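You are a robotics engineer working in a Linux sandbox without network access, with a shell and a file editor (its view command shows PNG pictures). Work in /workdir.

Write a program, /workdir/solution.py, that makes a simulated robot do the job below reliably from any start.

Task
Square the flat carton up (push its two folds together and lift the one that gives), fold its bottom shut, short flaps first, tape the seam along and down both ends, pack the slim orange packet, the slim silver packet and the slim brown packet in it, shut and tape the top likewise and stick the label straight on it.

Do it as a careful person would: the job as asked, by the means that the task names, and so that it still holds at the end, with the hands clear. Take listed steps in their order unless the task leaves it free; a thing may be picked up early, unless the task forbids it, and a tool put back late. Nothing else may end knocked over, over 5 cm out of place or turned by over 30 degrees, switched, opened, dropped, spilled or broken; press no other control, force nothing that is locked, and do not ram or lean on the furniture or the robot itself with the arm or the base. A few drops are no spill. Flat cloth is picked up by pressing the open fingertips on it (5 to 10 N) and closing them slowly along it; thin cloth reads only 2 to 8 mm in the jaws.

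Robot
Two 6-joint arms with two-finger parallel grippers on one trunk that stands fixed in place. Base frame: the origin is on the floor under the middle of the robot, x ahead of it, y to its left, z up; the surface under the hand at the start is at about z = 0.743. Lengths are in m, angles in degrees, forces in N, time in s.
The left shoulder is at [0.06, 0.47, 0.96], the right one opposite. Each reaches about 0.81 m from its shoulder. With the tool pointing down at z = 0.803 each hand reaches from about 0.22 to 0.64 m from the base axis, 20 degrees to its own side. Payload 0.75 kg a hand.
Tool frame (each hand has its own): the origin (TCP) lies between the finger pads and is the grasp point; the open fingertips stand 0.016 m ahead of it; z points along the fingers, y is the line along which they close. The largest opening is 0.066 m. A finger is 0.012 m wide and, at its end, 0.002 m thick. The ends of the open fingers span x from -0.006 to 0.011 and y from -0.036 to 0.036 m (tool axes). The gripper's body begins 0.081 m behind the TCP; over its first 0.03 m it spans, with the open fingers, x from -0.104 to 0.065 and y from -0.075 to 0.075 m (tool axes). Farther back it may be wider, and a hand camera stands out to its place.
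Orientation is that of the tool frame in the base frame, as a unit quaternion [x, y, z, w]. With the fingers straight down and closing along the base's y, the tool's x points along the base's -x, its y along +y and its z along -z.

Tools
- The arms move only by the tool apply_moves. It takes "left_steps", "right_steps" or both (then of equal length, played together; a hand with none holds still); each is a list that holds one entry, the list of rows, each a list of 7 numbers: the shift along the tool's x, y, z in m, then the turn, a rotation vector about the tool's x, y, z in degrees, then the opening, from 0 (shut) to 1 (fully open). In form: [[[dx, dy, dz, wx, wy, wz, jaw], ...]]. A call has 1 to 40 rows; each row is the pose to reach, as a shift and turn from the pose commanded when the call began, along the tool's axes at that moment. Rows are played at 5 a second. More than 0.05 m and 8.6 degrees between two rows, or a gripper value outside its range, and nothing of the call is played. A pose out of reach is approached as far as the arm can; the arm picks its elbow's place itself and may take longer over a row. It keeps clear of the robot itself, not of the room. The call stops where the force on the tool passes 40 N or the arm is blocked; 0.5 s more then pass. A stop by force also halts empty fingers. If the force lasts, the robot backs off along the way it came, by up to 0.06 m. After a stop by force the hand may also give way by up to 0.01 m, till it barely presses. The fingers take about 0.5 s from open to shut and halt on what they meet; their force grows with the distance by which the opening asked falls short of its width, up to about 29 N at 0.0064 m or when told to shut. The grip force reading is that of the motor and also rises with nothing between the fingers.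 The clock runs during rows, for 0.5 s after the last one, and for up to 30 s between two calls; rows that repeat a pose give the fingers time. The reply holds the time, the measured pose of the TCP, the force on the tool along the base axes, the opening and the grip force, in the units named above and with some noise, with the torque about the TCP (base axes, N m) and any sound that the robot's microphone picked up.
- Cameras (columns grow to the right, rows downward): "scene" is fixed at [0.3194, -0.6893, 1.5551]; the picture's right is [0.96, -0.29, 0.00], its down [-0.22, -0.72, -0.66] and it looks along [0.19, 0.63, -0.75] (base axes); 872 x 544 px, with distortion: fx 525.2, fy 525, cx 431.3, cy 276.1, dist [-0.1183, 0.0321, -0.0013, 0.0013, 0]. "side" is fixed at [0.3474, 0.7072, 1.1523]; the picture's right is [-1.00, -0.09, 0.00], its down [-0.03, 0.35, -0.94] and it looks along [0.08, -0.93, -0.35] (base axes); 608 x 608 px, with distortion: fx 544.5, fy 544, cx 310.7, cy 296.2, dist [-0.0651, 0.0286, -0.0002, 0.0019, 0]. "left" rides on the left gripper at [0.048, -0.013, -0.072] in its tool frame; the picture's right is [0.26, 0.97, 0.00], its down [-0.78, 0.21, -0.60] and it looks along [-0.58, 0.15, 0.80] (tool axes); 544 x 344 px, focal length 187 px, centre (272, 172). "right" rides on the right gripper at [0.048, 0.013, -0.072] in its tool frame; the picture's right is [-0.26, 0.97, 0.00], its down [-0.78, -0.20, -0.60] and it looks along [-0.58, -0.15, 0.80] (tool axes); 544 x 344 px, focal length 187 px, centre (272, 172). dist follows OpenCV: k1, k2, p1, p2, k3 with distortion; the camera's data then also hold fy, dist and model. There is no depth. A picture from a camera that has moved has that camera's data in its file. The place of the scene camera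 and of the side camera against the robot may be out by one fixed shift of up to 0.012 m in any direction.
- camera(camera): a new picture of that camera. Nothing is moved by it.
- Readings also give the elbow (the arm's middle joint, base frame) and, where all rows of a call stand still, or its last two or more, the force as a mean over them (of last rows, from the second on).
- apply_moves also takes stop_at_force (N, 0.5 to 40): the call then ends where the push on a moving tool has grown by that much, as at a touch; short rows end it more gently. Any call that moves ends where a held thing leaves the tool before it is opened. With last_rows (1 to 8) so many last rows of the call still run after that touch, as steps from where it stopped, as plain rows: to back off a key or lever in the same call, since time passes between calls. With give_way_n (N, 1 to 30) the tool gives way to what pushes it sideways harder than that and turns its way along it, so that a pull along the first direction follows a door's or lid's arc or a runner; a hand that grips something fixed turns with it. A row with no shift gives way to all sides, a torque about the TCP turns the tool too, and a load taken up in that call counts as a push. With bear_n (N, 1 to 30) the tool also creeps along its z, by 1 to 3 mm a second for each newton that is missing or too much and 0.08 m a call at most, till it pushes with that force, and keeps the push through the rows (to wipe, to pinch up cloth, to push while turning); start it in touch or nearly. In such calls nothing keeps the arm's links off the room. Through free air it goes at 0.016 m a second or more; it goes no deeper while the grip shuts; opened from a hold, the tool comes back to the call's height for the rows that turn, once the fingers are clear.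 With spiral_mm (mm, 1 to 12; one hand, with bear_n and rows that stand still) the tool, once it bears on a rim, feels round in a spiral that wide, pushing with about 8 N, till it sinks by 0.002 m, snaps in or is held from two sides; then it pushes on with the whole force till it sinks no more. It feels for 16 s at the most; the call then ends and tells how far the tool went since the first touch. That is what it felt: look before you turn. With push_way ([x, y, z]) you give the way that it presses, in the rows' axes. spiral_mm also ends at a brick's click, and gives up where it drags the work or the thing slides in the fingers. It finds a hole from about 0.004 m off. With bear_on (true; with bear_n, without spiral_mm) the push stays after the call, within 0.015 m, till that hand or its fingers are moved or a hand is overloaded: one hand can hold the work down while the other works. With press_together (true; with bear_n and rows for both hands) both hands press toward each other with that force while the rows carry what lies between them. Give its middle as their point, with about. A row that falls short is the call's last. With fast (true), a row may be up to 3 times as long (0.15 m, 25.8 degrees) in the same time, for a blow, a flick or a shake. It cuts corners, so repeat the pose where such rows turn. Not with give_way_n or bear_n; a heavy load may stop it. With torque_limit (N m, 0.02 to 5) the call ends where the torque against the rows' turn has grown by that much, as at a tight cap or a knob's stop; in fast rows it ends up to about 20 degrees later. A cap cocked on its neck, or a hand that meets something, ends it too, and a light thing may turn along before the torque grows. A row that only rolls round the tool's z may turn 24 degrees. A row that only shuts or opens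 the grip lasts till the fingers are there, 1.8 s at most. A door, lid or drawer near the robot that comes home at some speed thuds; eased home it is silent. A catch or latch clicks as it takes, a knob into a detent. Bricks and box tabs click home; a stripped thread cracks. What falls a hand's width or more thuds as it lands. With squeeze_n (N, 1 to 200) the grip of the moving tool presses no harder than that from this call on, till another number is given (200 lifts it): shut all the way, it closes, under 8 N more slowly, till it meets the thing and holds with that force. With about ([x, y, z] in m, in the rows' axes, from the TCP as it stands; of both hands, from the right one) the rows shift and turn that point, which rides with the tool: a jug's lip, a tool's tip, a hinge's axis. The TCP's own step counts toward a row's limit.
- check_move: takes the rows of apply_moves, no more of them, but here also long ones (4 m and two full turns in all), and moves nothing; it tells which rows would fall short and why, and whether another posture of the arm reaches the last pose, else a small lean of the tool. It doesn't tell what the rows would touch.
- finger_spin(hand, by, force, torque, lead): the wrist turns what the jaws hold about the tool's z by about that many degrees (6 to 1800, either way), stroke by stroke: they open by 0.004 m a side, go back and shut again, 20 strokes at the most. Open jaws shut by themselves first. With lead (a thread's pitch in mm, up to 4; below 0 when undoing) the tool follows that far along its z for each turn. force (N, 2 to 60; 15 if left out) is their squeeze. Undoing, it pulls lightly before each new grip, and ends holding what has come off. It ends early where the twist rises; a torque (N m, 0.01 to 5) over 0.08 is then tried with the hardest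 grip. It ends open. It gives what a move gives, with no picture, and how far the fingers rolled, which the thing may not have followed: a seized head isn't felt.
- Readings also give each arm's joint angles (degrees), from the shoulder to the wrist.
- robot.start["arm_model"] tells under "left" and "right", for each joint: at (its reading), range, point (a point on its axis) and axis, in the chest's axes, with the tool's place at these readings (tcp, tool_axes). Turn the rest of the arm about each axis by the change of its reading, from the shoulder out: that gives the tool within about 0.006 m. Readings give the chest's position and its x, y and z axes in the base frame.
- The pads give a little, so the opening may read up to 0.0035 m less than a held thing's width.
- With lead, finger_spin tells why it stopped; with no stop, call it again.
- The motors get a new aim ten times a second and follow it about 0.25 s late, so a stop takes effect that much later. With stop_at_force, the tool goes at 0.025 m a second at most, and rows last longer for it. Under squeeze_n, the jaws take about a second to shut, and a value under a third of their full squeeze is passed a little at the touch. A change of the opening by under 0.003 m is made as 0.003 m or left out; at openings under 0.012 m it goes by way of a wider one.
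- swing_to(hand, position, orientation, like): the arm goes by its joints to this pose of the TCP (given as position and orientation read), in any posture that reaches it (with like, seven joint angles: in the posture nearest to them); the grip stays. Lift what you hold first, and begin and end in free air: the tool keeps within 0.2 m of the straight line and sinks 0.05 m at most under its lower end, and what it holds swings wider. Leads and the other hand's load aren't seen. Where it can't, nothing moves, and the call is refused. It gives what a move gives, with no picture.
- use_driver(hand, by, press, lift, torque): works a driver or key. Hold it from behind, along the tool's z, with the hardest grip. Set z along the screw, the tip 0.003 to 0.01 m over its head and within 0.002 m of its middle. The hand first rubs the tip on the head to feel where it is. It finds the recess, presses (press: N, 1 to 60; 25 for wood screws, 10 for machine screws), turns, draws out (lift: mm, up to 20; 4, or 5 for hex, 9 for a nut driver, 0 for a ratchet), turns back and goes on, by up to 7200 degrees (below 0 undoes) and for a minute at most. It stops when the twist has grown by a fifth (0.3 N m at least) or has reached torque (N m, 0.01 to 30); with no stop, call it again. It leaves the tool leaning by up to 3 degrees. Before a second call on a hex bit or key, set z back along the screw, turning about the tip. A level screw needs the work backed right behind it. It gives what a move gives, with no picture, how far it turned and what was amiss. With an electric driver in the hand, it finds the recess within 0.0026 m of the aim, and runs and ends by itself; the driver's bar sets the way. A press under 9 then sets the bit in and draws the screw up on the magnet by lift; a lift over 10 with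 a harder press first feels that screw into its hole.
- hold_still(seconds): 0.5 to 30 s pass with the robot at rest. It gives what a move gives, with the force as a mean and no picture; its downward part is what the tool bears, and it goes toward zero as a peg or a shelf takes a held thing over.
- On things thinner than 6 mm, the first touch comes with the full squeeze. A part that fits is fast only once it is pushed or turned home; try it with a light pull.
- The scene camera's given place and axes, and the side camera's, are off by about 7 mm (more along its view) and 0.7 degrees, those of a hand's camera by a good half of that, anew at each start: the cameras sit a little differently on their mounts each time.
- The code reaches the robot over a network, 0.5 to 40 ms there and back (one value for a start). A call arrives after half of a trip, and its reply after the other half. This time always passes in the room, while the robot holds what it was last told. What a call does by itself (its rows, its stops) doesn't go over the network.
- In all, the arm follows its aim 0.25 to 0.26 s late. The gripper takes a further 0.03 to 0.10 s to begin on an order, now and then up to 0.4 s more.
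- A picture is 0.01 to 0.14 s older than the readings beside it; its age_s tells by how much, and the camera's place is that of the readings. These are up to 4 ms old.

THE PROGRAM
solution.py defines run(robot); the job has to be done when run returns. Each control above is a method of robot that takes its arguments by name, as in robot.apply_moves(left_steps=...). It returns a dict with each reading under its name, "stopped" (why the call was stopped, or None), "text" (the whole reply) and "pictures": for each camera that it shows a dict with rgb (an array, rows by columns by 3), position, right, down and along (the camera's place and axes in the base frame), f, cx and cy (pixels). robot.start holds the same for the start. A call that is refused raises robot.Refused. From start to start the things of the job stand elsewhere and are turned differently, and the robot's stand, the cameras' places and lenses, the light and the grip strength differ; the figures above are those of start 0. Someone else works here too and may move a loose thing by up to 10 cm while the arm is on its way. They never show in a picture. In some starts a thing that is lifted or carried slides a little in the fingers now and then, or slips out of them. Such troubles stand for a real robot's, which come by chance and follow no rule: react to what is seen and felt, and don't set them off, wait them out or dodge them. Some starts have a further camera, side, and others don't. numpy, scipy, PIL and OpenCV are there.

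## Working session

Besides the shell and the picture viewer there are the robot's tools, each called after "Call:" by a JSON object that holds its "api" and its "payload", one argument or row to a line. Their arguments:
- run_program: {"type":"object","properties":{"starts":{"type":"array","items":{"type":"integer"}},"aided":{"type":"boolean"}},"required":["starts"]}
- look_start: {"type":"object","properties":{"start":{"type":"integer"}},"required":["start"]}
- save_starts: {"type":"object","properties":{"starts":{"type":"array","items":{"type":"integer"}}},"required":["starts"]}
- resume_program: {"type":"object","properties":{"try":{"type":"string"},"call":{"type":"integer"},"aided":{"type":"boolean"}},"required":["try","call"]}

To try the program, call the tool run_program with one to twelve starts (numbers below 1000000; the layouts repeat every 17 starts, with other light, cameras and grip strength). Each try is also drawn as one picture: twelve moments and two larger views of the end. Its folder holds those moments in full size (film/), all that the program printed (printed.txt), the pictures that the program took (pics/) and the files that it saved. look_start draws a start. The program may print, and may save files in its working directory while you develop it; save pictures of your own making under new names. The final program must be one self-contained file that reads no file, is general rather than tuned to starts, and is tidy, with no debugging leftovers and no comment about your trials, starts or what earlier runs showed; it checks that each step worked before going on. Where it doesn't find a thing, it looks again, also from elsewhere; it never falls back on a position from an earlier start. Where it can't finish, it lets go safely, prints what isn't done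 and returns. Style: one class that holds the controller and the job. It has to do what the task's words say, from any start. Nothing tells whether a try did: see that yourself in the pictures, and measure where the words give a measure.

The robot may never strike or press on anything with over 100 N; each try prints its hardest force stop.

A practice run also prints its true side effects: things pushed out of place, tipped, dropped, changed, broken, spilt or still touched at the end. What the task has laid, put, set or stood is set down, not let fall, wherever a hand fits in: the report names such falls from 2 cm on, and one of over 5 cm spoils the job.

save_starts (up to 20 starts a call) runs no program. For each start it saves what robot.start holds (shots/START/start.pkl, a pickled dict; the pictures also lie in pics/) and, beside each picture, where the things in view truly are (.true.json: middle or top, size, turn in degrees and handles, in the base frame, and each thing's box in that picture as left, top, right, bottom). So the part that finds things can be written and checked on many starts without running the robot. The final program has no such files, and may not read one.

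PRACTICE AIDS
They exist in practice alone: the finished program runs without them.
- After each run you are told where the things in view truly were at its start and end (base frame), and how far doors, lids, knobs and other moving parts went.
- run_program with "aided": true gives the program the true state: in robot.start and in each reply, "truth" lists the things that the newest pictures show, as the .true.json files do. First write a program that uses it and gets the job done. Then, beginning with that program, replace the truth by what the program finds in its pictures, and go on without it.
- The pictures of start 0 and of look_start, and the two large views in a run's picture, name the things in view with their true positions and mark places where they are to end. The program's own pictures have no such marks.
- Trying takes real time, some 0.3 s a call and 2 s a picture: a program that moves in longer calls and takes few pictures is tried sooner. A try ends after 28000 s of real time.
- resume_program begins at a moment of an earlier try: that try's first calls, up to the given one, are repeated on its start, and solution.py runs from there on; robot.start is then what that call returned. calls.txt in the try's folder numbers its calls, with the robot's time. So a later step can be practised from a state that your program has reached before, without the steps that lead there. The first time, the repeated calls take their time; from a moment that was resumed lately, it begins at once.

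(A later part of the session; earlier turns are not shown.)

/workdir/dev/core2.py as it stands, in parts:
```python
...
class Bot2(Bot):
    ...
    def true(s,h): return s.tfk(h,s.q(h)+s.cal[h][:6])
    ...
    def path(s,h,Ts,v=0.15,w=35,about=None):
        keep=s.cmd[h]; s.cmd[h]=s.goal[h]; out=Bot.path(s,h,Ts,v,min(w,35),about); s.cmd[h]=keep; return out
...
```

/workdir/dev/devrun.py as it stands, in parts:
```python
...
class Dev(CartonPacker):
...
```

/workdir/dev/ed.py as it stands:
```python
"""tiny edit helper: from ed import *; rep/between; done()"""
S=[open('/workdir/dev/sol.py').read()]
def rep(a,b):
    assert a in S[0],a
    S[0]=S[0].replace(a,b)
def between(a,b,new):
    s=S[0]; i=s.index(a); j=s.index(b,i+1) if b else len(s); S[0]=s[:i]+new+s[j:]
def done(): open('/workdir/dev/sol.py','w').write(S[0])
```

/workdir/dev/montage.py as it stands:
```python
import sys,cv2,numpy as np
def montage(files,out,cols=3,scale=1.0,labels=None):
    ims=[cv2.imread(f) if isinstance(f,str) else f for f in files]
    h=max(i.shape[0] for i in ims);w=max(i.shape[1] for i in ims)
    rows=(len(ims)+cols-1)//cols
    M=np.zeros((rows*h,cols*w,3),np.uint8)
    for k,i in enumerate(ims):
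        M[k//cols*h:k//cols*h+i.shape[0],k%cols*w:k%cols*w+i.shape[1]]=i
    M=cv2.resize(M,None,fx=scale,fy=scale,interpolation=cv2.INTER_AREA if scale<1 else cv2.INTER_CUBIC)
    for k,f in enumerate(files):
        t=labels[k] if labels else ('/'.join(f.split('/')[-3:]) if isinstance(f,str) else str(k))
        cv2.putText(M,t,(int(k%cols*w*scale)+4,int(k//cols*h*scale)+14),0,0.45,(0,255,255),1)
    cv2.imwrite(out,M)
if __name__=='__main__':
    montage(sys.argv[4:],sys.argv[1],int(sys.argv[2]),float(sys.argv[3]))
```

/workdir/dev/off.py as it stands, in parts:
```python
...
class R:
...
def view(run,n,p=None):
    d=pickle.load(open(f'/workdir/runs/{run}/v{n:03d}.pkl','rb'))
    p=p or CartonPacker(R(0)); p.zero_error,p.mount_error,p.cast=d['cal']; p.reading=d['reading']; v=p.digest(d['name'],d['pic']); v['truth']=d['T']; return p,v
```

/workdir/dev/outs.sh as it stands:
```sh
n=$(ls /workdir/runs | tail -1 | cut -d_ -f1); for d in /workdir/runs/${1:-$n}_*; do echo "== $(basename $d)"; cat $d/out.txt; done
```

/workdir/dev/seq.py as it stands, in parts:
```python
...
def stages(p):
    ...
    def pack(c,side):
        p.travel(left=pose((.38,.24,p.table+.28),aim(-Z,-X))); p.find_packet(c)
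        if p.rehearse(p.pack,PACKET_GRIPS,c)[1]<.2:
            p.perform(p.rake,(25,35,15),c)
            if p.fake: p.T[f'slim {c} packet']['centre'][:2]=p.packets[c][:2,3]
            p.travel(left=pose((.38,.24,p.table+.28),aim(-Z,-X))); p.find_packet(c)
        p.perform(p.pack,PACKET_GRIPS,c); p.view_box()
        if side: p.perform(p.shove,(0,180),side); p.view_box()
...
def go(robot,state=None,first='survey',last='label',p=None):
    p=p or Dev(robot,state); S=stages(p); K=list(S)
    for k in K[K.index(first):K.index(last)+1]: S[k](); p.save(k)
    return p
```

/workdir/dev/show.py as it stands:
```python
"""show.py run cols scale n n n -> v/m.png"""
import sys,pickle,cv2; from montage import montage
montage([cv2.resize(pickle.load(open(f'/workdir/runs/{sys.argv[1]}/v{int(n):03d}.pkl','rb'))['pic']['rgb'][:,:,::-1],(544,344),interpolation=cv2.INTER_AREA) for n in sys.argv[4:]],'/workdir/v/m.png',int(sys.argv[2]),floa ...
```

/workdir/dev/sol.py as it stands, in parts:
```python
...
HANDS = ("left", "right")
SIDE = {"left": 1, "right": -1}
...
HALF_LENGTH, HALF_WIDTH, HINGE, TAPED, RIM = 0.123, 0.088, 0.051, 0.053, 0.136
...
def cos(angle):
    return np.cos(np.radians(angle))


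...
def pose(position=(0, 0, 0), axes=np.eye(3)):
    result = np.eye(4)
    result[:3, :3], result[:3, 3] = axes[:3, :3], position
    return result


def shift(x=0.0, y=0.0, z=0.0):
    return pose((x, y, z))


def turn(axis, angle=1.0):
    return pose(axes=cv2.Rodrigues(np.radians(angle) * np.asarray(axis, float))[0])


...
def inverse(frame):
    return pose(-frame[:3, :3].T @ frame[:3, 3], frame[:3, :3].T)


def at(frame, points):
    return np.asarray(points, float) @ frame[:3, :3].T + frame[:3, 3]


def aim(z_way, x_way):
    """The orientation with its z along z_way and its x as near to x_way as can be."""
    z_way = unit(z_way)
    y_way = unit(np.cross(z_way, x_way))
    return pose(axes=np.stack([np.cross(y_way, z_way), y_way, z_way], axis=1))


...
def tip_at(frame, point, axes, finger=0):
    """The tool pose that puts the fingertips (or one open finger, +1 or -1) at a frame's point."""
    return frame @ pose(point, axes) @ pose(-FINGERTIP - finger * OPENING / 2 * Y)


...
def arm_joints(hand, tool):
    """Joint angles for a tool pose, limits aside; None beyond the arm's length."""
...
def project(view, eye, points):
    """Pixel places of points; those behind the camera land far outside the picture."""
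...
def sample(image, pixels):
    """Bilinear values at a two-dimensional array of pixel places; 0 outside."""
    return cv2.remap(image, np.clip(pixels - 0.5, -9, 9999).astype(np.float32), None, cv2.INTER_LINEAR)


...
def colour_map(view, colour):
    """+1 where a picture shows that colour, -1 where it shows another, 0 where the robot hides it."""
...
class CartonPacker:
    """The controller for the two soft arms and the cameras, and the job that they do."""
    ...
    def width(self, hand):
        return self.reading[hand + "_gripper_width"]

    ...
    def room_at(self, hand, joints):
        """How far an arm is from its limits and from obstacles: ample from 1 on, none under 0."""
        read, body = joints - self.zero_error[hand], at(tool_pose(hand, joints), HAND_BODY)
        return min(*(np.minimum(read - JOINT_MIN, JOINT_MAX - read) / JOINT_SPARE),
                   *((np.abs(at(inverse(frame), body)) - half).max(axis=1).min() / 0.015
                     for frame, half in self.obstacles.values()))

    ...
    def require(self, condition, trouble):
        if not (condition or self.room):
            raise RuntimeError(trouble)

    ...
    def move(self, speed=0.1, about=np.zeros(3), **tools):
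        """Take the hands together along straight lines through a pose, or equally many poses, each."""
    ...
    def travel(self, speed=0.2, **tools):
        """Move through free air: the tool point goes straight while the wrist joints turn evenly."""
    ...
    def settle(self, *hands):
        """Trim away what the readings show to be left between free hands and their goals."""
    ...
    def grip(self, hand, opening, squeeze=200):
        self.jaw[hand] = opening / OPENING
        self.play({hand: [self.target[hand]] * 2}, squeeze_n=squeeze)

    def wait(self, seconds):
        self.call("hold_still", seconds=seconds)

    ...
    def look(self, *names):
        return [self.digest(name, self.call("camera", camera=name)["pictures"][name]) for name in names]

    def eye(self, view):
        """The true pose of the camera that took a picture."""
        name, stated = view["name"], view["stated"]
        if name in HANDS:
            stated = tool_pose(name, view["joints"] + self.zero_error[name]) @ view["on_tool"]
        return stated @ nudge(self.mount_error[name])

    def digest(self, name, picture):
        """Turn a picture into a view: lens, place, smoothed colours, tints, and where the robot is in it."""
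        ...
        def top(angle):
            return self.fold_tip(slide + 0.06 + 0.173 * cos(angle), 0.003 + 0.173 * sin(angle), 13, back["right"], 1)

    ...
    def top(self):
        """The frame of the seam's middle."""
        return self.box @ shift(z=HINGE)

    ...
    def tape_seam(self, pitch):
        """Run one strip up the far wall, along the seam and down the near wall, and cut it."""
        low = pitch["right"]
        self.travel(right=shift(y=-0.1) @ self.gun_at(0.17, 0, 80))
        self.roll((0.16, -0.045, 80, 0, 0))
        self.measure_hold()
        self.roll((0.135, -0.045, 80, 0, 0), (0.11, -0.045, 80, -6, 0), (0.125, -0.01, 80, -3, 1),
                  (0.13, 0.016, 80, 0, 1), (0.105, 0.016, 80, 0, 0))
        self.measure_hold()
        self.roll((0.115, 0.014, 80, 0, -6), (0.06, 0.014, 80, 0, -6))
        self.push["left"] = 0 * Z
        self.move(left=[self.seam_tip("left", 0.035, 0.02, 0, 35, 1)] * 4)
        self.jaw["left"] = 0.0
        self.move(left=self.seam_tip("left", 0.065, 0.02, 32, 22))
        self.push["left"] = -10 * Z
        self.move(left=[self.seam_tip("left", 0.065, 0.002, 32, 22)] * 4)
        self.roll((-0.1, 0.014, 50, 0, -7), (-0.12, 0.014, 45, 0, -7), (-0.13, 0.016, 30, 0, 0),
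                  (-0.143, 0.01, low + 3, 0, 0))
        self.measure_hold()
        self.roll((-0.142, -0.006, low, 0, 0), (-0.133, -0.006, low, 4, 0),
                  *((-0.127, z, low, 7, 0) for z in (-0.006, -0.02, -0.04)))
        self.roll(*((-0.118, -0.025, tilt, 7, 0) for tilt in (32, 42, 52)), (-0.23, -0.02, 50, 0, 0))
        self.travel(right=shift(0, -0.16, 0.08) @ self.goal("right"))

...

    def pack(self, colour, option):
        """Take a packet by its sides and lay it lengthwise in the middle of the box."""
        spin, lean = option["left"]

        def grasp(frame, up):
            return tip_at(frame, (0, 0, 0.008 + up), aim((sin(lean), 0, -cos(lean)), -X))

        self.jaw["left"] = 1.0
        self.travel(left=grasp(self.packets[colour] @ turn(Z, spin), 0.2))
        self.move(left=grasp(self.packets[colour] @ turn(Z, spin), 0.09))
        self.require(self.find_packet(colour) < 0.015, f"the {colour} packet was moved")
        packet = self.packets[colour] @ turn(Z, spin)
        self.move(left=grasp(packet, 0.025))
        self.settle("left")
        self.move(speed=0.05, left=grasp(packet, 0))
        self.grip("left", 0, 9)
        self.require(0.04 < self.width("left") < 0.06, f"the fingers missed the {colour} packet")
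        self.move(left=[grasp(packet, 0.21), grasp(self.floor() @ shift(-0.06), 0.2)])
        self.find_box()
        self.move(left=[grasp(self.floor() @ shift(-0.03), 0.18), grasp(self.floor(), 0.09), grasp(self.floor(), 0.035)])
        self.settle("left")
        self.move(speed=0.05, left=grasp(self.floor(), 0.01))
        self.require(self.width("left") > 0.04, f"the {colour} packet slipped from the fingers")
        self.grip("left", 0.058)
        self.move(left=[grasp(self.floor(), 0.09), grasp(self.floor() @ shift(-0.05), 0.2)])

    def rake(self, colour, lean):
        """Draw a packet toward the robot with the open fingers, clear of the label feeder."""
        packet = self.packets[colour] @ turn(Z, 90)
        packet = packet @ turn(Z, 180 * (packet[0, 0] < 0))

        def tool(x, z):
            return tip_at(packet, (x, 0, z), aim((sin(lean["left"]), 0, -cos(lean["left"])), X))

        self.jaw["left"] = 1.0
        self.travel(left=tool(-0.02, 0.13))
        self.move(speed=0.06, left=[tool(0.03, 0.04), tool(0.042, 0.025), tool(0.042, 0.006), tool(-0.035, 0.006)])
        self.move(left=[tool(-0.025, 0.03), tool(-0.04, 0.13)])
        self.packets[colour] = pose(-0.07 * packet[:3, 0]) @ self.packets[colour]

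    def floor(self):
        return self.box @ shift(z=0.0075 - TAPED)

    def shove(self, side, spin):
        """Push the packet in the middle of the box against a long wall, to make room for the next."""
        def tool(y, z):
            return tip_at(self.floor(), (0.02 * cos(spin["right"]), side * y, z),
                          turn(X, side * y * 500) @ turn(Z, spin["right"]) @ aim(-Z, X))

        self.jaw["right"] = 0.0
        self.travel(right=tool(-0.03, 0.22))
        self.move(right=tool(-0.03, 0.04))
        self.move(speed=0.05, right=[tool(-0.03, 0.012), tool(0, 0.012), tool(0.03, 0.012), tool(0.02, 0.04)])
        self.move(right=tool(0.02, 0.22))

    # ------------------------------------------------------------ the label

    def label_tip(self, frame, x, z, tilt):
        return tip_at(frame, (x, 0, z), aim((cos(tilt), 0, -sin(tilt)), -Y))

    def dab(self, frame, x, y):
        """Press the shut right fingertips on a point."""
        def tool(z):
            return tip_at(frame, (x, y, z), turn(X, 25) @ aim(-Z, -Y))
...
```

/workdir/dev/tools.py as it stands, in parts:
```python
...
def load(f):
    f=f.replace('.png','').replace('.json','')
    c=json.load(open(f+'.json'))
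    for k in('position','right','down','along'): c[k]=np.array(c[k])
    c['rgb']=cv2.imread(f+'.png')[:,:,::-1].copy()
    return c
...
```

```bash
cd /workdir/dev; cat > pk.py <<'EOF'
"""pk.py run: packets in box frame at each checkpoint"""
import sys; sys.path.insert(0,'/workdir/dev')
from off import *
for f in sorted(glob.glob(f'/workdir/runs/{sys.argv[1]}/state_*.pkl'),key=lambda f:int(f.split('_')[-1][:-4])):
    d=pickle.load(open(f,'rb')); T=d['T']; t=T['flat carton']
    if abs(t['yaw'])>60: continue
    B=pose(t['centre'],turn(Z,t['yaw']))@shift(0,-.0865)
    print(f.split('_')[-1],*[f"{c[0]} {(at(inverse(B),T[f'slim {c} packet']['centre'])*1000).round()} y{T[f'slim {c} packet']['yaw']-t['yaw']:.0f} t{T[f'slim {c} packet'].get('tilt')}" for c in('orange','silver','brown')])
EOF
python pk.py 048_start0; python show.py 048_start0 3 0.9 227 229 272 284 293 306 329 345 359; grep -E "shove|fold_short" ../runs/048_start0/log.txt | grep -v look | cut -c1-170
```

```text
262.pkl o [-99. 159. -41.] y-85 t0 s [-30. 207. -41.] y-70 t0 b [ 50. 237. -41.] y-72 t0
293.pkl o [ 10.  39. -33.] y-18 t0 s [-34. 201. -41.] y-69 t0 b [ 46. 232. -41.] y-71 t0
329.pkl o [ 10.  39. -33.] y-18 t0 s [  4. -56. -33.] y2 t0 b [ 46. 232. -41.] y-71 t0
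359.pkl o [  9.  40. -33.] y-17 t0 s [  4. -58. -33.] y0 t0 b [  4. -11. -21.] y-1 t46
378.pkl o [ 10.  43. -34.] y-14 t0 s [  3. -59. -34.] y0 t0 b [  5. -11. -24.] y0 t42
285 shove:1055 travel | r e -2,-0,2 F -3,-4,-1 w0 | c 0.455,-0.009,0.795 y-25 t90 w91 b90,90,90,90 t-0,1,-0,-0
286 shove:1056 move | r e -1,0,0 F 0,1,0 w0 | c 0.455,-0.009,0.795 y-25 t90 w91 b90,90,90,90 t-0,1,-0,-0
287 shove:1057 move | r e -1,-0,-0 F 0,0,-2 w0 | c 0.459,-0.005,0.795 y-26 t90 w91 b90,90,90,90 t-0,1,-0,-0
288 shove:1058 move | r e 0,-2,-0 F 1,0,-1 w0 | c 0.459,-0.005,0.795 y-26 t90 w91 b90,90,90,90 t-0,1,-0,-0
321 shove:1055 travel | r e -0,-2,1 F -3,-4,-2 w0 | c 0.459,-0.005,0.795 y-26 t90 w91 b90,90,90,90 t-0,1,-0,-0
322 shove:1056 move | r e -0,-0,-0 F 1,-0,2 w0 | c 0.459,-0.005,0.795 y-26 t90 w91 b90,90,90,90 t-0,1,-0,-0
323 shove:1057 move | r e -1,-0,-2 F 3,5,-1 w0 | c 0.459,-0.005,0.795 y-26 t90 w91 b90,90,90,90 t-0,1,-0,-0
324 shove:1058 move | r e -1,1,-0 F -3,-4,-1 w0 | c 0.459,-0.005,0.795 y-26 t90 w91 b90,90,90,90 t-0,1,-0,-0
360 fold_short_flaps:868 travel | l e 0,1,-0 F -1,3,-1 w0 | r e -2,-0,3 F -3,-3,-0 w0 | c 0.460,-0.004,0.795 y-26 t90 w91 b90,90,90,90 t-0,1,-0,-0
364 fold_short_flaps:870 move | l e 0,1,2 F 1,-0,1 w0 | r e -0,-3,2 F 1,-0,1 w0 | c 0.460,-0.004,0.795 y-26 t90 w91 b90,90,90,90 t-0,1,-0,-0
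370 fold_short_flaps:874 wait | c 0.459,0.005,0.795 y-24 t90 w91 b90,90,90,90 t126,126,-0,-0
373 fold_short_flaps:877 move | l e 0,2,-2 F -0,2,-2 w0 | r e -3,1,-1 F -0,-0,-2 w0 | c 0.459,0.004,0.795 y-24 t90 w91 b90,90,90,90 t76,76,-0,-0
```

View /workdir/v/m.png

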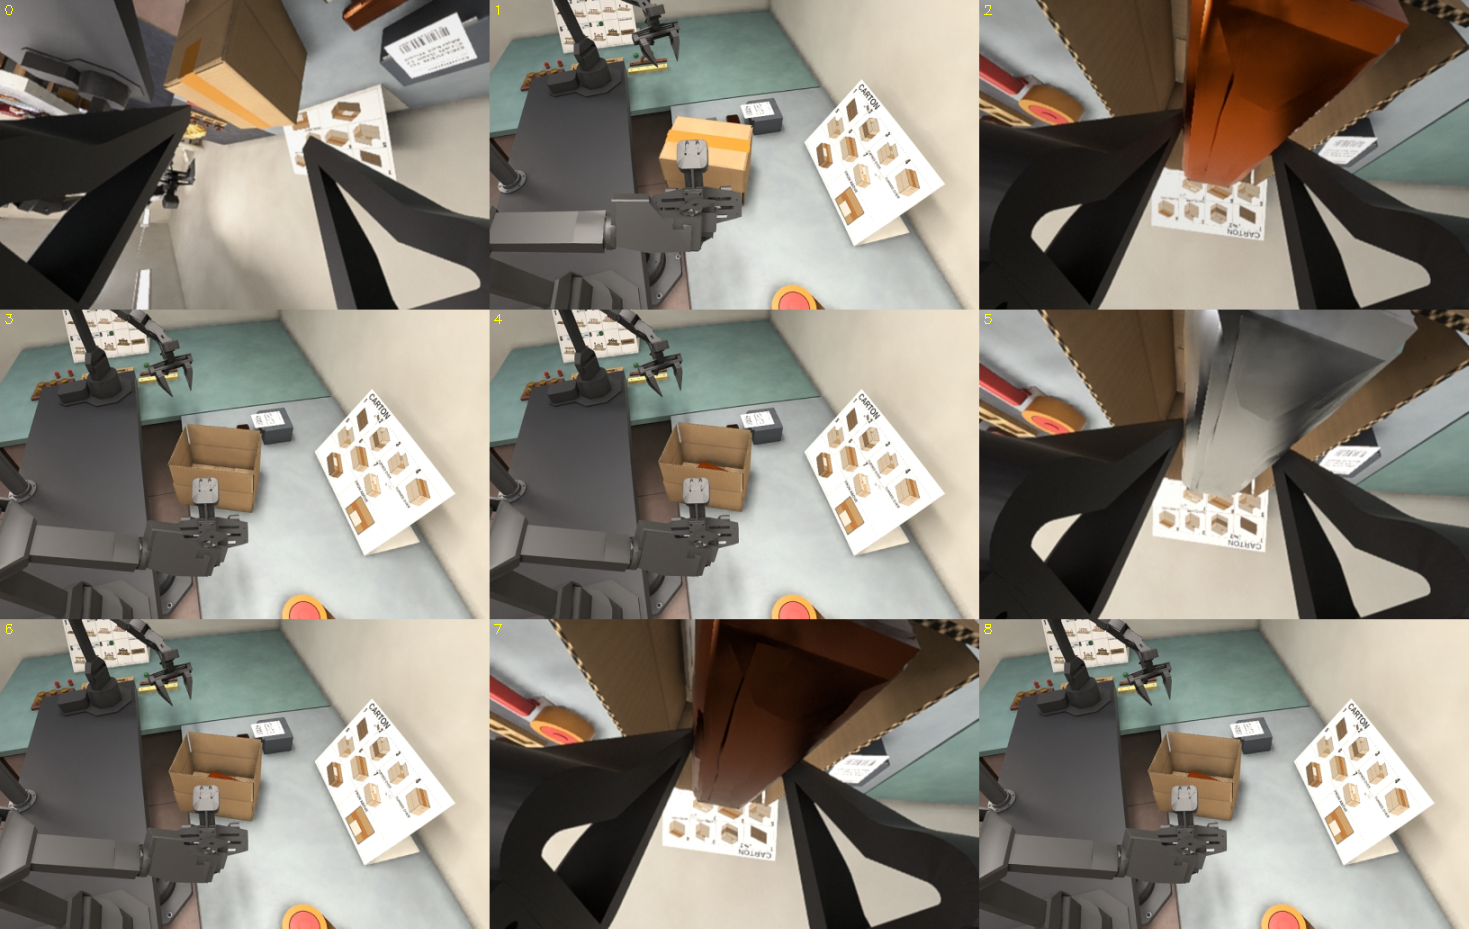

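```bash
cd /workdir/dev; cat > /tmp/e.py <<'EOF'
import sys; sys.path.insert(0,'/workdir/dev')
from ed import *
rep('''    def pack(self, colour, option):
        """Take a packet by its sides and lay it lengthwise in the middle of the box."""''','''    def pack(self, colour, side, option):
        """Take a packet by its sides and lay it lengthwise in the box, a little to one side of the middle."""''')
between('        self.move(left=[grasp(self.floor() @ shift(-0.03), 0.18)','    def rake','''        bed = self.floor() @ shift(y=0.005 * side)
        self.move(left=[grasp(bed @ shift(-0.03), 0.18), grasp(bed, 0.09), grasp(bed, 0.035)])
        self.settle("left")
        self.move(speed=0.05, left=grasp(bed, 0.009))
        self.require(self.width("left") > 0.04, f"the {colour} packet slipped from the fingers")
        self.grip("left", 0.058)
        self.move(left=[grasp(self.floor(), 0.09), grasp(self.floor() @ shift(-0.05), 0.2)])

''')
between('    def shove','    # ------------------------------------------------------------ the label','''    def shove(self, side, spin):
        """Push the packet in the middle of the box squarely against a long wall, to make room for the next."""
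        def tool(x, y, z=0.012):
            body = np.array([0.022 * cos(spin["right"]), 0, z + 0.115])
            return tip_at(self.floor(), (x, side * y, z), aim((x, side * y, z) - body, cos(spin["right"]) * X))

        self.jaw["right"] = 0.0
        self.travel(right=tool(0, -0.027, 0.22))
        self.move(right=tool(0, -0.027, 0.04))
        self.settle("right")
        self.move(speed=0.05, right=[tool(0, -0.027), tool(0, 0.018), tool(0, -0.005)])
        for x, depth in ((0.04, 0.024), (-0.04, 0.03), (0.04, 0.03)):
            self.move(speed=0.06, right=[tool(x, y) for y in (-0.005, depth, depth, -0.005)])
        self.move(right=[tool(0, 0, 0.04), tool(0, -0.027, 0.22)])

''')
done()
EOF
python /tmp/e.py; sed -i 's/PACKET_GRIPS,c)/PACKET_GRIPS,c,side)/g' seq.py; cat > exp.py <<'EOF'
from seq import *
def run(robot): go(robot,state=('048_start0',262),first='orange')
EOF
OMP_NUM_THREADS=1 python dry.py
```

```text
0 | ok | 410 | pack brown 0 [(0, 20), (0, 20)] l@1013 far room -99.0 1.0 | stick_label [20, 20] l@1084 q6 room -0.0 1.0
```

Call:
{"api": "resume_program", "payload": {
  "try": "048_start0",
  "call": 262,
  "aided": true
}}

```text
start 0: the program ran to its end; ended at 877 s after 259 calls; force stops 0; side effects: none; picture: runs/049_start0/film.png
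truly, at the start (base frame, m): flat carton middle [0.492, -0.134, 0.744], turned -95.0 degrees; slim orange packet middle [0.389, 0.081, 0.754], turned -105.0 degrees; flat carton inside top [0.447, -0.13, 0.831], turned -95.0 degrees; slim silver packet middle [0.479, 0.113, 0.754], turned -95.0 degrees; slim brown packet middle [0.564, 0.106, 0.754], turned -97.0 degrees; label middle [0.655, 0.112, 0.818], turned -95.0 degrees; flat carton left bottom flap middle [0.405, -0.091, 0.751], turned to 0.0 degrees (shut 90.0, open 0.0); flat carton front bottom flap middle [0.398, -0.125, 0.744], turned to 0.0 degrees (shut 90.0, open 0.0); flat carton back bottom flap middle [0.383, -0.295, 0.754], turned to 0.0 degrees (shut 90.0, open 0.0); flat carton left wall middle [0.495, -0.099, 0.751], turned to 2.0 degrees (shut 90.0, open 0.0); flat carton right bottom flap middle [0.383, -0.33, 0.747], turned to -0.0 degrees (shut 90.0, open 0.0); flat carton back wall middle [0.476, -0.303, 0.754], turned to 178.0 degrees (shut 90.0, open 0.0); flat carton left top flap middle [0.584, -0.107, 0.751], turned to 0.0 degrees (shut 90.0, open 0.0); flat carton right wall middle [0.473, -0.338, 0.747], turned to 2.0 degrees (shut 90.0, open 0.0); flat carton front top flap middle [0.585, -0.142, 0.744], turned to 0.0 degrees (shut 90.0, open 0.0); flat carton back top flap middle [0.57, -0.312, 0.754], turned to 0.0 degrees (shut 90.0, open 0.0)
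truly, at the end (base frame, m): flat carton middle [0.45, -0.007, 0.795], turned -25.0 degrees; slim orange packet middle [0.444, -0.035, 0.761], turned -25.0 degrees; slim silver packet middle [0.389, -0.139, 0.761], turned -24.0 degrees; slim brown packet middle [0.415, -0.085, 0.761], turned -25.0 degrees; label middle [0.396, -0.116, 0.848], turned -115.0 degrees; flat carton back wall middle [0.375, -0.164, 0.795], turned to 88.9 degrees (shut 90.0, open 0.0); flat carton back top flap middle [0.393, -0.124, 0.846], turned to 90.2 degrees (shut 90.0, open 0.0); flat carton left top flap middle [0.34, -0.053, 0.842], turned to 89.9 degrees (shut 90.0, open 0.0); flat carton front top flap middle [0.432, -0.046, 0.846], turned to 90.0 degrees (shut 90.0, open 0.0); flat carton left wall middle [0.302, -0.035, 0.795], turned to 91.1 degrees (shut 90.0, open 0.0); flat carton right top flap middle [0.484, -0.117, 0.842], turned to 89.9 degrees (shut 90.0, open 0.0); flat carton back bottom flap middle [0.393, -0.124, 0.744], turned to 90.0 degrees (shut 90.0, open 0.0); flat carton right wall middle [0.523, -0.136, 0.795], turned to 91.1 degrees (shut 90.0, open 0.0); flat carton front bottom flap middle [0.432, -0.046, 0.744], turned to 90.0 degrees (shut 90.0, open 0.0); red tape gun middle [0.474, -0.566, 0.772], turned -3.0 degrees; flat carton right bottom flap middle [0.484, -0.117, 0.748], turned to 89.7 degrees (shut 90.0, open 0.0)
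truly, parts that move: flat carton left bottom flap turns from 90 (shut) to 0 (open) degrees: 0 at the start, 0 to 93.2 on the way, 89.9 at the end; flat carton front bottom flap turns from 90 (shut) to 0 (open) degrees: 0 at the start, 0 to 90.3 on the way, 90 at the end; flat carton back bottom flap turns from 90 (shut) to 0 (open) degrees: 0 at the start, 0 to 90.4 on the way, 90 at the end; flat carton left wall turns from 90 (shut) to 0 (open) degrees: 2 at the start, 2 to 91.1 on the way, 91.1 at the end; flat carton right bottom flap turns from 90 (shut) to 0 (open) degrees: -0 at the start, -0 to 91.6 on the way, 89.7 at the end; flat carton back wall turns from 90 (shut) to 0 (open) degrees: 178 at the start, 88.9 to 178 on the way, 88.9 at the end; flat carton left top flap turns from 90 (shut) to 0 (open) degrees: 0 at the start, 0 to 147.7 on the way, 89.9 at the end; flat carton right wall turns from 90 (shut) to 0 (open) degrees: 2 at the start, 2 to 91.1 on the way, 91.1 at the end
```

```bash
cd /workdir/dev; sh outs.sh | grep -v "moved [0-3] err" ; python pk.py 049_start0; grep -E "roller" ../runs/049*/log.txt | cut -c12-100 | head -22
```

```text
== 049_start0
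  > pack orange 1 [(0, 28), (0, 20)] room 1.0 1.0
  > pack orange 1 [(0, 28), (0, 20)] room 1.0 1.0
  > shove 1 [0, 180] room 1.0 1.0
CK 302 orange t 520.1 c 0.455,-0.009,0.795 y-25 t90 w91 b90,90,90,90 t-0,1,-0,-0
  > pack silver -1 [(0, 28), (0, 20)] room 1.0 1.0
  > pack silver -1 [(0, 28), (0, 20)] room 1.0 1.0
  > shove -1 [0, 0] room 1.0 1.0
CK 338 silver t 581.0 c 0.455,-0.009,0.795 y-25 t90 w91 b90,90,90,90 t-0,1,-0,-0
  > pack brown 0 [(0, 20), (0, 20)] l@1013 far room -99.0 1.0
  > rake brown [35, 25] room 0.8 1.0
  > pack brown 0 [(0, 28), (0, 20)] room 1.0 1.0
CK 369 brown t 636.4 c 0.456,-0.006,0.795 y-25 t90 w91 b90,90,90,90 t-0,1,-0,-0
  > fold_short_flaps [0, 0] room 1.0 1.0
CK 388 short2 t 669.4 c 0.454,-0.004,0.795 y-25 t90 w91 b90,90,90,90 t90,87,-0,-0
  > fold_long_flaps [0, 0] room 1.0 1.0
CK 407 long2 t 693.2 c 0.454,-0.005,0.795 y-25 t90 w91 b90,90,90,90 t90,90,90,90
  gun 410 moved 4 err 2,0 0.3 score 0.43 126
  > take_gun [-4, 0] room 1.0 0.7
  hold 422 -3,1,-1 sag 50 roller err 3,4,-3 rot 1.3,0.4,0.9 n 93
CK 422 gun2 t 721.0 c 0.454,-0.005,0.795 y-25 t90 w91 b90,90,90,90 t90,90,90,90
  > tape_seam [12, 20] room 1.0 1.0
  hold 427 -4,1,-0 sag 47 roller err 4,2,5 rot -0.7,-2.7,0.7 n 115
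  hold 435 -6,2,-1 sag 48 roller err 4,-1,5 rot -3.1,-2.1,-0.0 n 115
   >> 436 roll:973 move heard: snap, rip
  hold 447 -4,2,-1 sag 47 roller err 1,-3,4 rot -0.1,-2.5,0.5 n 115
   >> 454 roll:973 move heard: snap
  > put_gun_back [-4, 0] room 1.0 0.6
CK 471 tape2 t 801.1 c 0.454,-0.005,0.795 y-25 t90 w91 b90,90,90,90 t90,90,90,90
  > stick_label [20, 20] l@1084 q6 room -0.0 1.0
  box 521 moved 4 err -0,-1 -0.1 score 0.87 at 0.421,-0.084 -25
CK 521 label t 877.0 c 0.450,-0.007,0.795 y-25 t90 w91 b90,90,90,90 t90,90,90,90
302.pkl o [  7.  58. -33.] y-1 t0 s [-30. 207. -41.] y-70 t0 b [ 50. 237. -41.] y-72 t0
338.pkl o [  7.  58. -33.] y-1 t0 s [  1. -59. -33.] y0 t0 b [ 50. 237. -41.] y-72 t0
369.pkl o [  6.  59. -33.] y0 t0 s [  1. -59. -33.] y0 t0 b [  0.   1. -33.] y0 t0
388.pkl o [  6.  59. -34.] y0 t0 s [ -1. -58. -34.] y0 t0 b [  0.   1. -34.] y0 t0
407.pkl o [  5.  58. -34.] y0 t0 s [ -1. -58. -34.] y0 t0 b [  0.   1. -34.] y0 t0
422.pkl o [  5.  58. -34.] y0 t0 s [ -1. -58. -34.] y0 t0 b [  0.   1. -34.] y0 t0
471.pkl o [  5.  58. -34.] y0 t0 s [ -1. -58. -34.] y0 t0 b [  0.   1. -34.] y0 t0
521.pkl o [  6.  59. -34.] y0 t0 s [  1. -59. -34.] y1 t0 b [  1.   1. -34.] y0 t0
(0.16, -0.045, 80, 0, 0) 150,-8,-41
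(0.135, -0.045, 80, 0, 0) 132,1,-45
(0.11, -0.045, 80, -6, 0) 133,1,-43
(0.125, -0.01, 80, -3, 1) 134,5,-8
(0.13, 0.016, 80, 0, 1) 128,5,19
(0.105, 0.016, 80, 0, 0) 101,5,14
(0.115, 0.014, 80, 0, -6) 108,1,13
(0.06, 0.014, 80, 0, -6) 59,-1,13
(-0.1, 0.014, 50, 0, -7) -99,-0,13
(-0.12, 0.014, 45, 0, -7) -119,-1,13
(-0.13, 0.016, 30, 0, 0) -139,2,17
(-0.143, 0.01, 23, 0, 0) -152,3,11
(-0.142, -0.006, 20, 0, 0) -146,6,-8
(-0.133, -0.006, 20, 4, 0) -139,4,-13
(-0.127, -0.006, 20, 7, 0) -138,0,-24
(-0.127, -0.02, 20, 7, 0) -138,0,-37
(-0.127, -0.04, 20, 7, 0) -138,0,-61
(-0.118, -0.025, 32, 7, 0) -139,-0,-48
(-0.118, -0.025, 42, 7, 0) -139,-0,-45
(-0.118, -0.025, 52, 7, 0) -144,-0,-39
(-0.23, -0.02, 50, 0, 0) -252,7,-28
```

View /workdir/runs/049_start0/film.png

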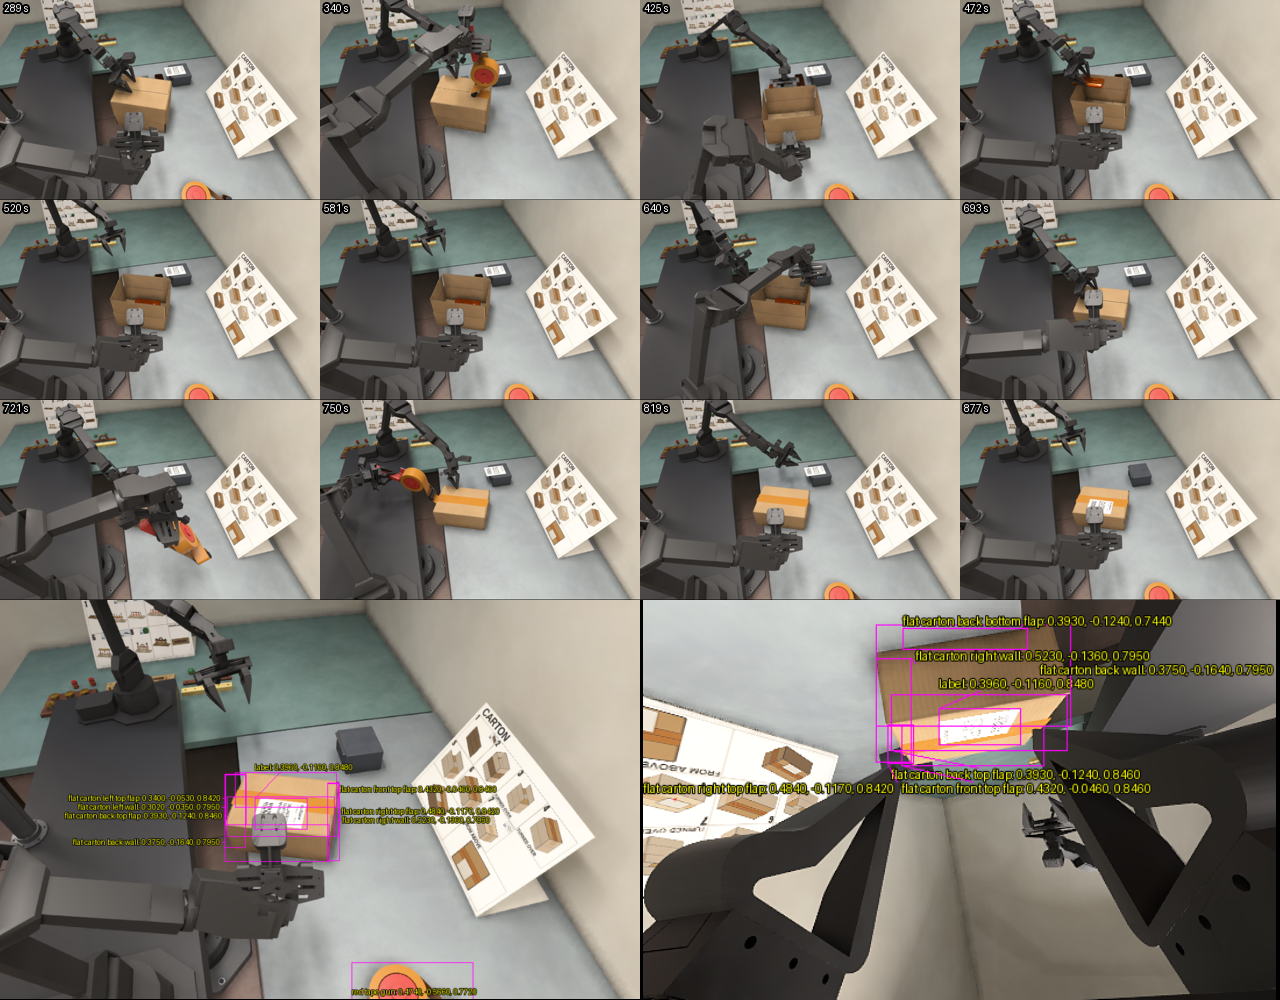

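```bash
cd /workdir/dev; cat > /tmp/e.py <<'EOF'
import sys; sys.path.insert(0,'/workdir/dev')
from ed import *
rep('''    def eye(self, view):''','''    def look_from(self, hand, place, point):
        """Take a hand to a place, in the posture that suits it best, for a picture of a point."""
        def ease(tool):
            joints = arm_joints(hand, tool)
            return -99 if joints is None else (min(self.room_at(hand, joints), 1)
                                               - np.abs(joints - self.target[hand]).max() / 400)

        self.jaw[hand] = 1.0
        self.travel(**{hand: max((pose(place, aim(point - place, (1, 2, 0)) @ turn(Z, roll) @ turn(Y, 5))
                                  for roll in range(0, 360, 20)), key=ease)})
        self.wait(0.5)
        return self.look(hand)

    def eye(self, view):''')
done()
EOF
python /tmp/e.py; cat > exp.py <<'EOF'
from seq import *
def run(robot):
    p=Dev(robot,('049_start0',521)); T=p.top()
    for h in HANDS:
        s=SIDE[h]; p.look_from(h,at(T,(-s*.19,s*.07,.07)),at(T,(-s*.09,0,0)))
EOF
```

```text
(no output)
```

Call:
{"api": "resume_program", "payload": {
  "try": "049_start0",
  "call": 521,
  "aided": true
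}}

```text
start 0: the program ran to its end; ended at 890 s after 6 calls; force stops 0; side effects: none; picture: runs/050_start0/film.png
truly, at the start (base frame, m): flat carton middle [0.492, -0.134, 0.744], turned -95.0 degrees; slim orange packet middle [0.389, 0.081, 0.754], turned -105.0 degrees; flat carton inside top [0.447, -0.13, 0.831], turned -95.0 degrees; slim silver packet middle [0.479, 0.113, 0.754], turned -95.0 degrees; slim brown packet middle [0.564, 0.106, 0.754], turned -97.0 degrees; label middle [0.655, 0.112, 0.818], turned -95.0 degrees; flat carton left bottom flap middle [0.405, -0.091, 0.751], turned to 0.0 degrees (shut 90.0, open 0.0); flat carton front bottom flap middle [0.398, -0.125, 0.744], turned to 0.0 degrees (shut 90.0, open 0.0); flat carton back bottom flap middle [0.383, -0.295, 0.754], turned to 0.0 degrees (shut 90.0, open 0.0); flat carton left wall middle [0.495, -0.099, 0.751], turned to 2.0 degrees (shut 90.0, open 0.0); flat carton right bottom flap middle [0.383, -0.33, 0.747], turned to -0.0 degrees (shut 90.0, open 0.0); flat carton back wall middle [0.476, -0.303, 0.754], turned to 178.0 degrees (shut 90.0, open 0.0); flat carton left top flap middle [0.584, -0.107, 0.751], turned to 0.0 degrees (shut 90.0, open 0.0); flat carton right wall middle [0.473, -0.338, 0.747], turned to 2.0 degrees (shut 90.0, open 0.0); flat carton front top flap middle [0.585, -0.142, 0.744], turned to 0.0 degrees (shut 90.0, open 0.0); flat carton back top flap middle [0.57, -0.312, 0.754], turned to 0.0 degrees (shut 90.0, open 0.0)
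truly, at the end (base frame, m): flat carton middle [0.45, -0.007, 0.795], turned -25.0 degrees; slim orange packet middle [0.444, -0.035, 0.761], turned -25.0 degrees; slim silver packet middle [0.389, -0.139, 0.761], turned -24.0 degrees; slim brown packet middle [0.415, -0.085, 0.761], turned -25.0 degrees; label middle [0.396, -0.116, 0.848], turned -115.0 degrees; flat carton left top flap middle [0.34, -0.053, 0.842], turned to 89.9 degrees (shut 90.0, open 0.0); flat carton right top flap middle [0.484, -0.117, 0.842], turned to 89.9 degrees (shut 90.0, open 0.0); flat carton left wall middle [0.302, -0.035, 0.795], turned to 91.1 degrees (shut 90.0, open 0.0); flat carton right wall middle [0.523, -0.136, 0.795], turned to 91.1 degrees (shut 90.0, open 0.0); flat carton front top flap middle [0.432, -0.046, 0.846], turned to 90.0 degrees (shut 90.0, open 0.0); flat carton back top flap middle [0.393, -0.124, 0.846], turned to 90.2 degrees (shut 90.0, open 0.0); flat carton back wall middle [0.375, -0.164, 0.795], turned to 88.9 degrees (shut 90.0, open 0.0); flat carton front bottom flap middle [0.432, -0.046, 0.744], turned to 90.0 degrees (shut 90.0, open 0.0); flat carton back bottom flap middle [0.393, -0.124, 0.744], turned to 90.0 degrees (shut 90.0, open 0.0); carton leaflet middle [0.871, -0.254, 0.875], turned -95.0 degrees; red tape gun middle [0.474, -0.566, 0.772], turned -3.0 degrees
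truly, parts that move: flat carton left bottom flap turns from 90 (shut) to 0 (open) degrees: 0 at the start, 0 to 90 on the way, 89.7 at the end; flat carton front bottom flap turns from 90 (shut) to 0 (open) degrees: 0 at the start, 0 to 90.2 on the way, 90 at the end; flat carton back bottom flap turns from 90 (shut) to 0 (open) degrees: 0 at the start, 0 to 90.2 on the way, 90 at the end; flat carton left wall turns from 90 (shut) to 0 (open) degrees: 2 at the start, 2 to 91.1 on the way, 91.1 at the end; flat carton right bottom flap turns from 90 (shut) to 0 (open) degrees: -0 at the start, -0 to 90 on the way, 89.7 at the end; flat carton back wall turns from 90 (shut) to 0 (open) degrees: 178 at the start, 88.9 to 178 on the way, 88.9 at the end; flat carton left top flap turns from 90 (shut) to 0 (open) degrees: 0 at the start, 0 to 147.7 on the way, 89.9 at the end; flat carton right wall turns from 90 (shut) to 0 (open) degrees: 2 at the start, 2 to 91.1 on the way, 91.1 at the end
```

```bash
cd /workdir/dev; sh outs.sh; python show.py 050_start0 2 1.2 524 527
```

```text
== 050_start0
```

View /workdir/v/m.png

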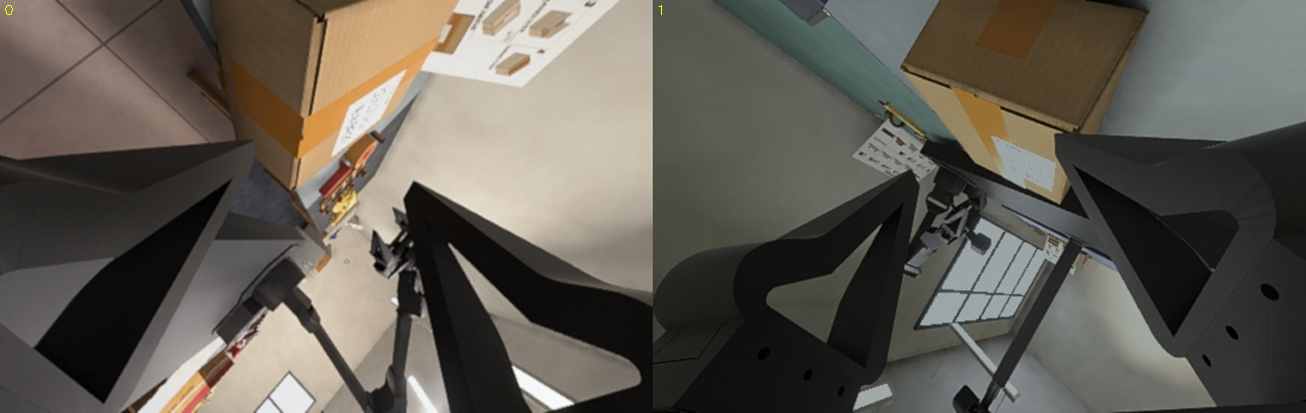

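```bash
cd /workdir/dev; cat > /tmp/e.py <<'EOF'
import sys; sys.path.insert(0,'/workdir/dev')
from ed import *
rep('''(0.11, -0.045, 80, -6, 0), (0.125, -0.01, 80, -3, 1),
                  (0.13, 0.016, 80, 0, 1), (0.105, 0.016, 80, 0, 0))''','''(0.113, -0.045, 80, -6, 0), (0.115, -0.008, 80, -6, 0),
                  (0.128, -0.002, 80, 0, 0), (0.13, 0.018, 80, 0, 1), (0.112, 0.02, 80, 0, 0))''')
done()
EOF
python /tmp/e.py; ls ../shots | sort -n | tr '\n' ' '; python montage.py ../v/m.png 4 0.7 $(for s in 0 1 2 3 4 5 6 7 8 9 11 13; do echo ../shots/$s/pics/*left.png; done)
```

```text
0 1 2 3 4 5 6 7 8 9 10 11 12 13 14 15 16 
```

View /workdir/v/m.png

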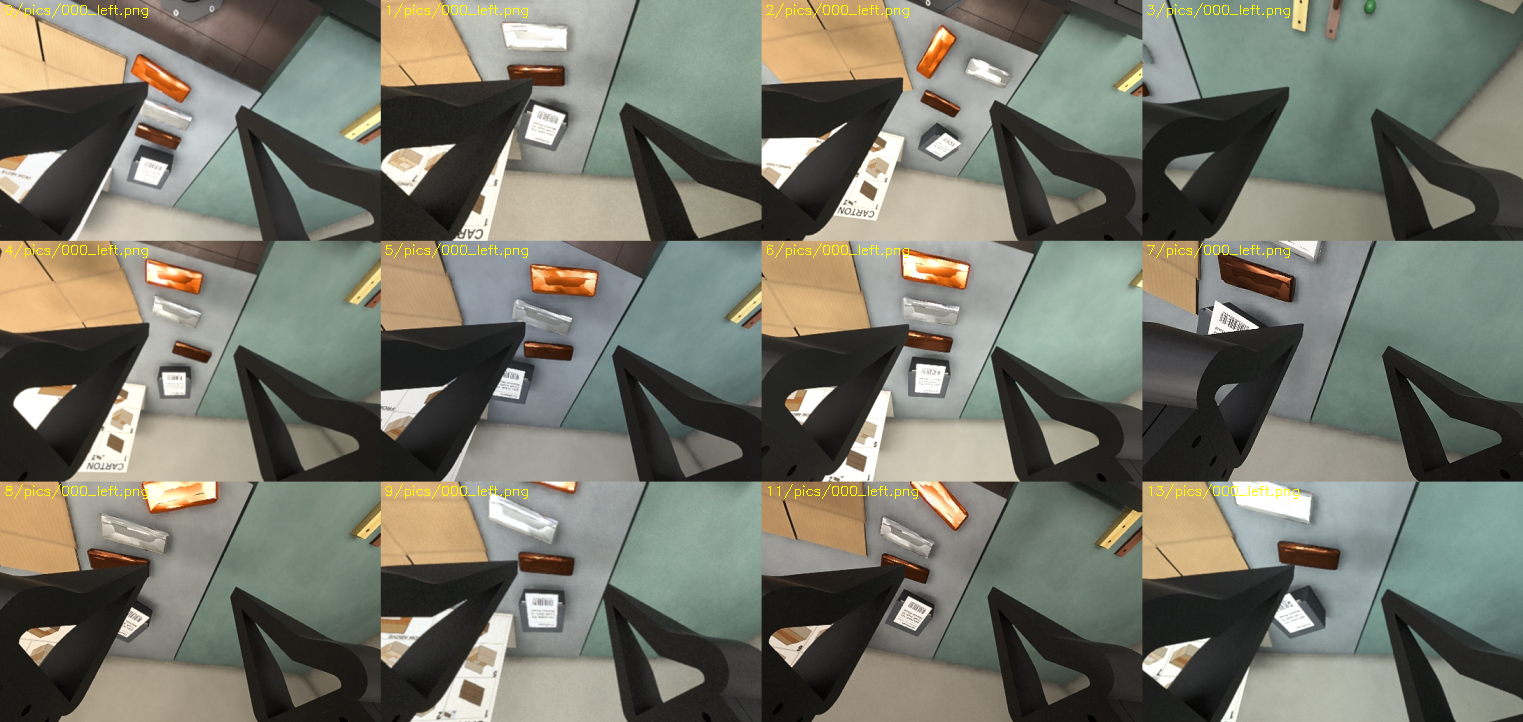

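```bash
cd /workdir/dev; cat > /tmp/c.py <<'EOF'
import sys; sys.path.insert(0,'/workdir/dev')
from off import *
# tints of packets in start pictures (truth boxes)
for c in('orange','brown','silver'):
  print(c)
  for cam in('left','scene','side'):
    out=[]
    for n in range(17):
        r=R(n); p=CartonPacker(r)
        if cam not in r.start['pictures']: continue
        v=p.digest(cam,r.start['pictures'][cam]); T={t['name']:t for t in json.load(open(f'/workdir/shots/{n}/pics/000_{cam}.true.json'))['things']}
        t=T.get(f'slim {c} packet')
        if not t: continue
        l,tp,rr,b=map(int,t['box']); ti=v['tint'][tp:b,l:rr].reshape(-1,2); g=v['rgb'][tp:b,l:rr].reshape(-1,3)
        m=(colour_map(v,'foil')[tp:b,l:rr].ravel()>0) if c!='silver' else g[:,1]>100
        if m.sum()>30: out.append([*np.percentile(ti[m,0],(10,50,90)),*np.percentile(ti[m,1],(10,50,90)),*np.percentile(g[m,0],(10,50,90))])
    out=np.array(out); print(' ',cam,len(out),'min',out.min(0).round(2),'\n        max',out.max(0).round(2))
for n in (524,527):
    p,v=view('050_start0',n); st=pickle.load(open('/workdir/runs/049_start0/state_521.pkl','rb')); T=st['box']@shift(z=HINGE)
    P=np.array([(-.123,0,z) for z in(-.04,-.02,-.006)]+[(x,0,.002) for x in(-.11,-.08,0,.08,.11)]+[(.123,0,z) for z in(-.006,-.02,-.04)])
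    for y in(.014,.042): print(n,y,sample(v['tint'],project(v,p.eye(v),at(T,P+y*Y)[None]))[0].T.round(2).tolist())
EOF
python /tmp/c.py | sed -E 's/([0-9]\.[0-9]{2})[0-9]+/\1/g'
```

```text
orangeTraceback (most recent call last):
  File "/tmp/c.py", line 14, in <module>
    l,tp,rr,b=map(int,t['box']); ti=v['tint'][tp:b,l:rr].reshape(-1,2); g=v['rgb'][tp:b,l:rr].reshape(-1,3)
                      ~^^^^^^^
KeyError: 'box'
```

```bash
cd /workdir/dev; python -c "
import json; print(json.load(open('/workdir/shots/1/pics/000_left.true.json'))['things'][1])"; sed -i "s/t\['box'\]/[v_ for k_,v_ in t.items() if 'box' in k_ or 'pix' in k_][0]/" /tmp/c.py; python /tmp/c.py | sed -E 's/([0-9]\.[0-9]{2})[0-9]+/\1/g'
```

```text
{'name': 'slim orange packet', 'centre': [0.343, 0.146, 0.744], 'size': [0.136, 0.053, 0.023], 'yaw': -77.0, 'tilt': 0, 'foot_top_z': [0.733, 0.756]}  File "/tmp/c.py", line 19
    p,v=view('050_start0',n); st=pickle.load(open('/workdir/runs/049_start0/state_521.pkl','rb')); T=s[v_ for k_,v_ in t.items() if 'box' in k_ or 'pix' in k_][0]@shift(z=HINGE)
                                                                                                          ^^^
SyntaxError: invalid syntax
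```

```bash
cd /workdir/dev; python -c "
import json; d=json.load(open('/workdir/shots/1/pics/000_left.true.json')); print({k:str(v)[:200] for k,v in d.items() if k!='things'})"
```

```text
{'time_s': '0.0'}
```

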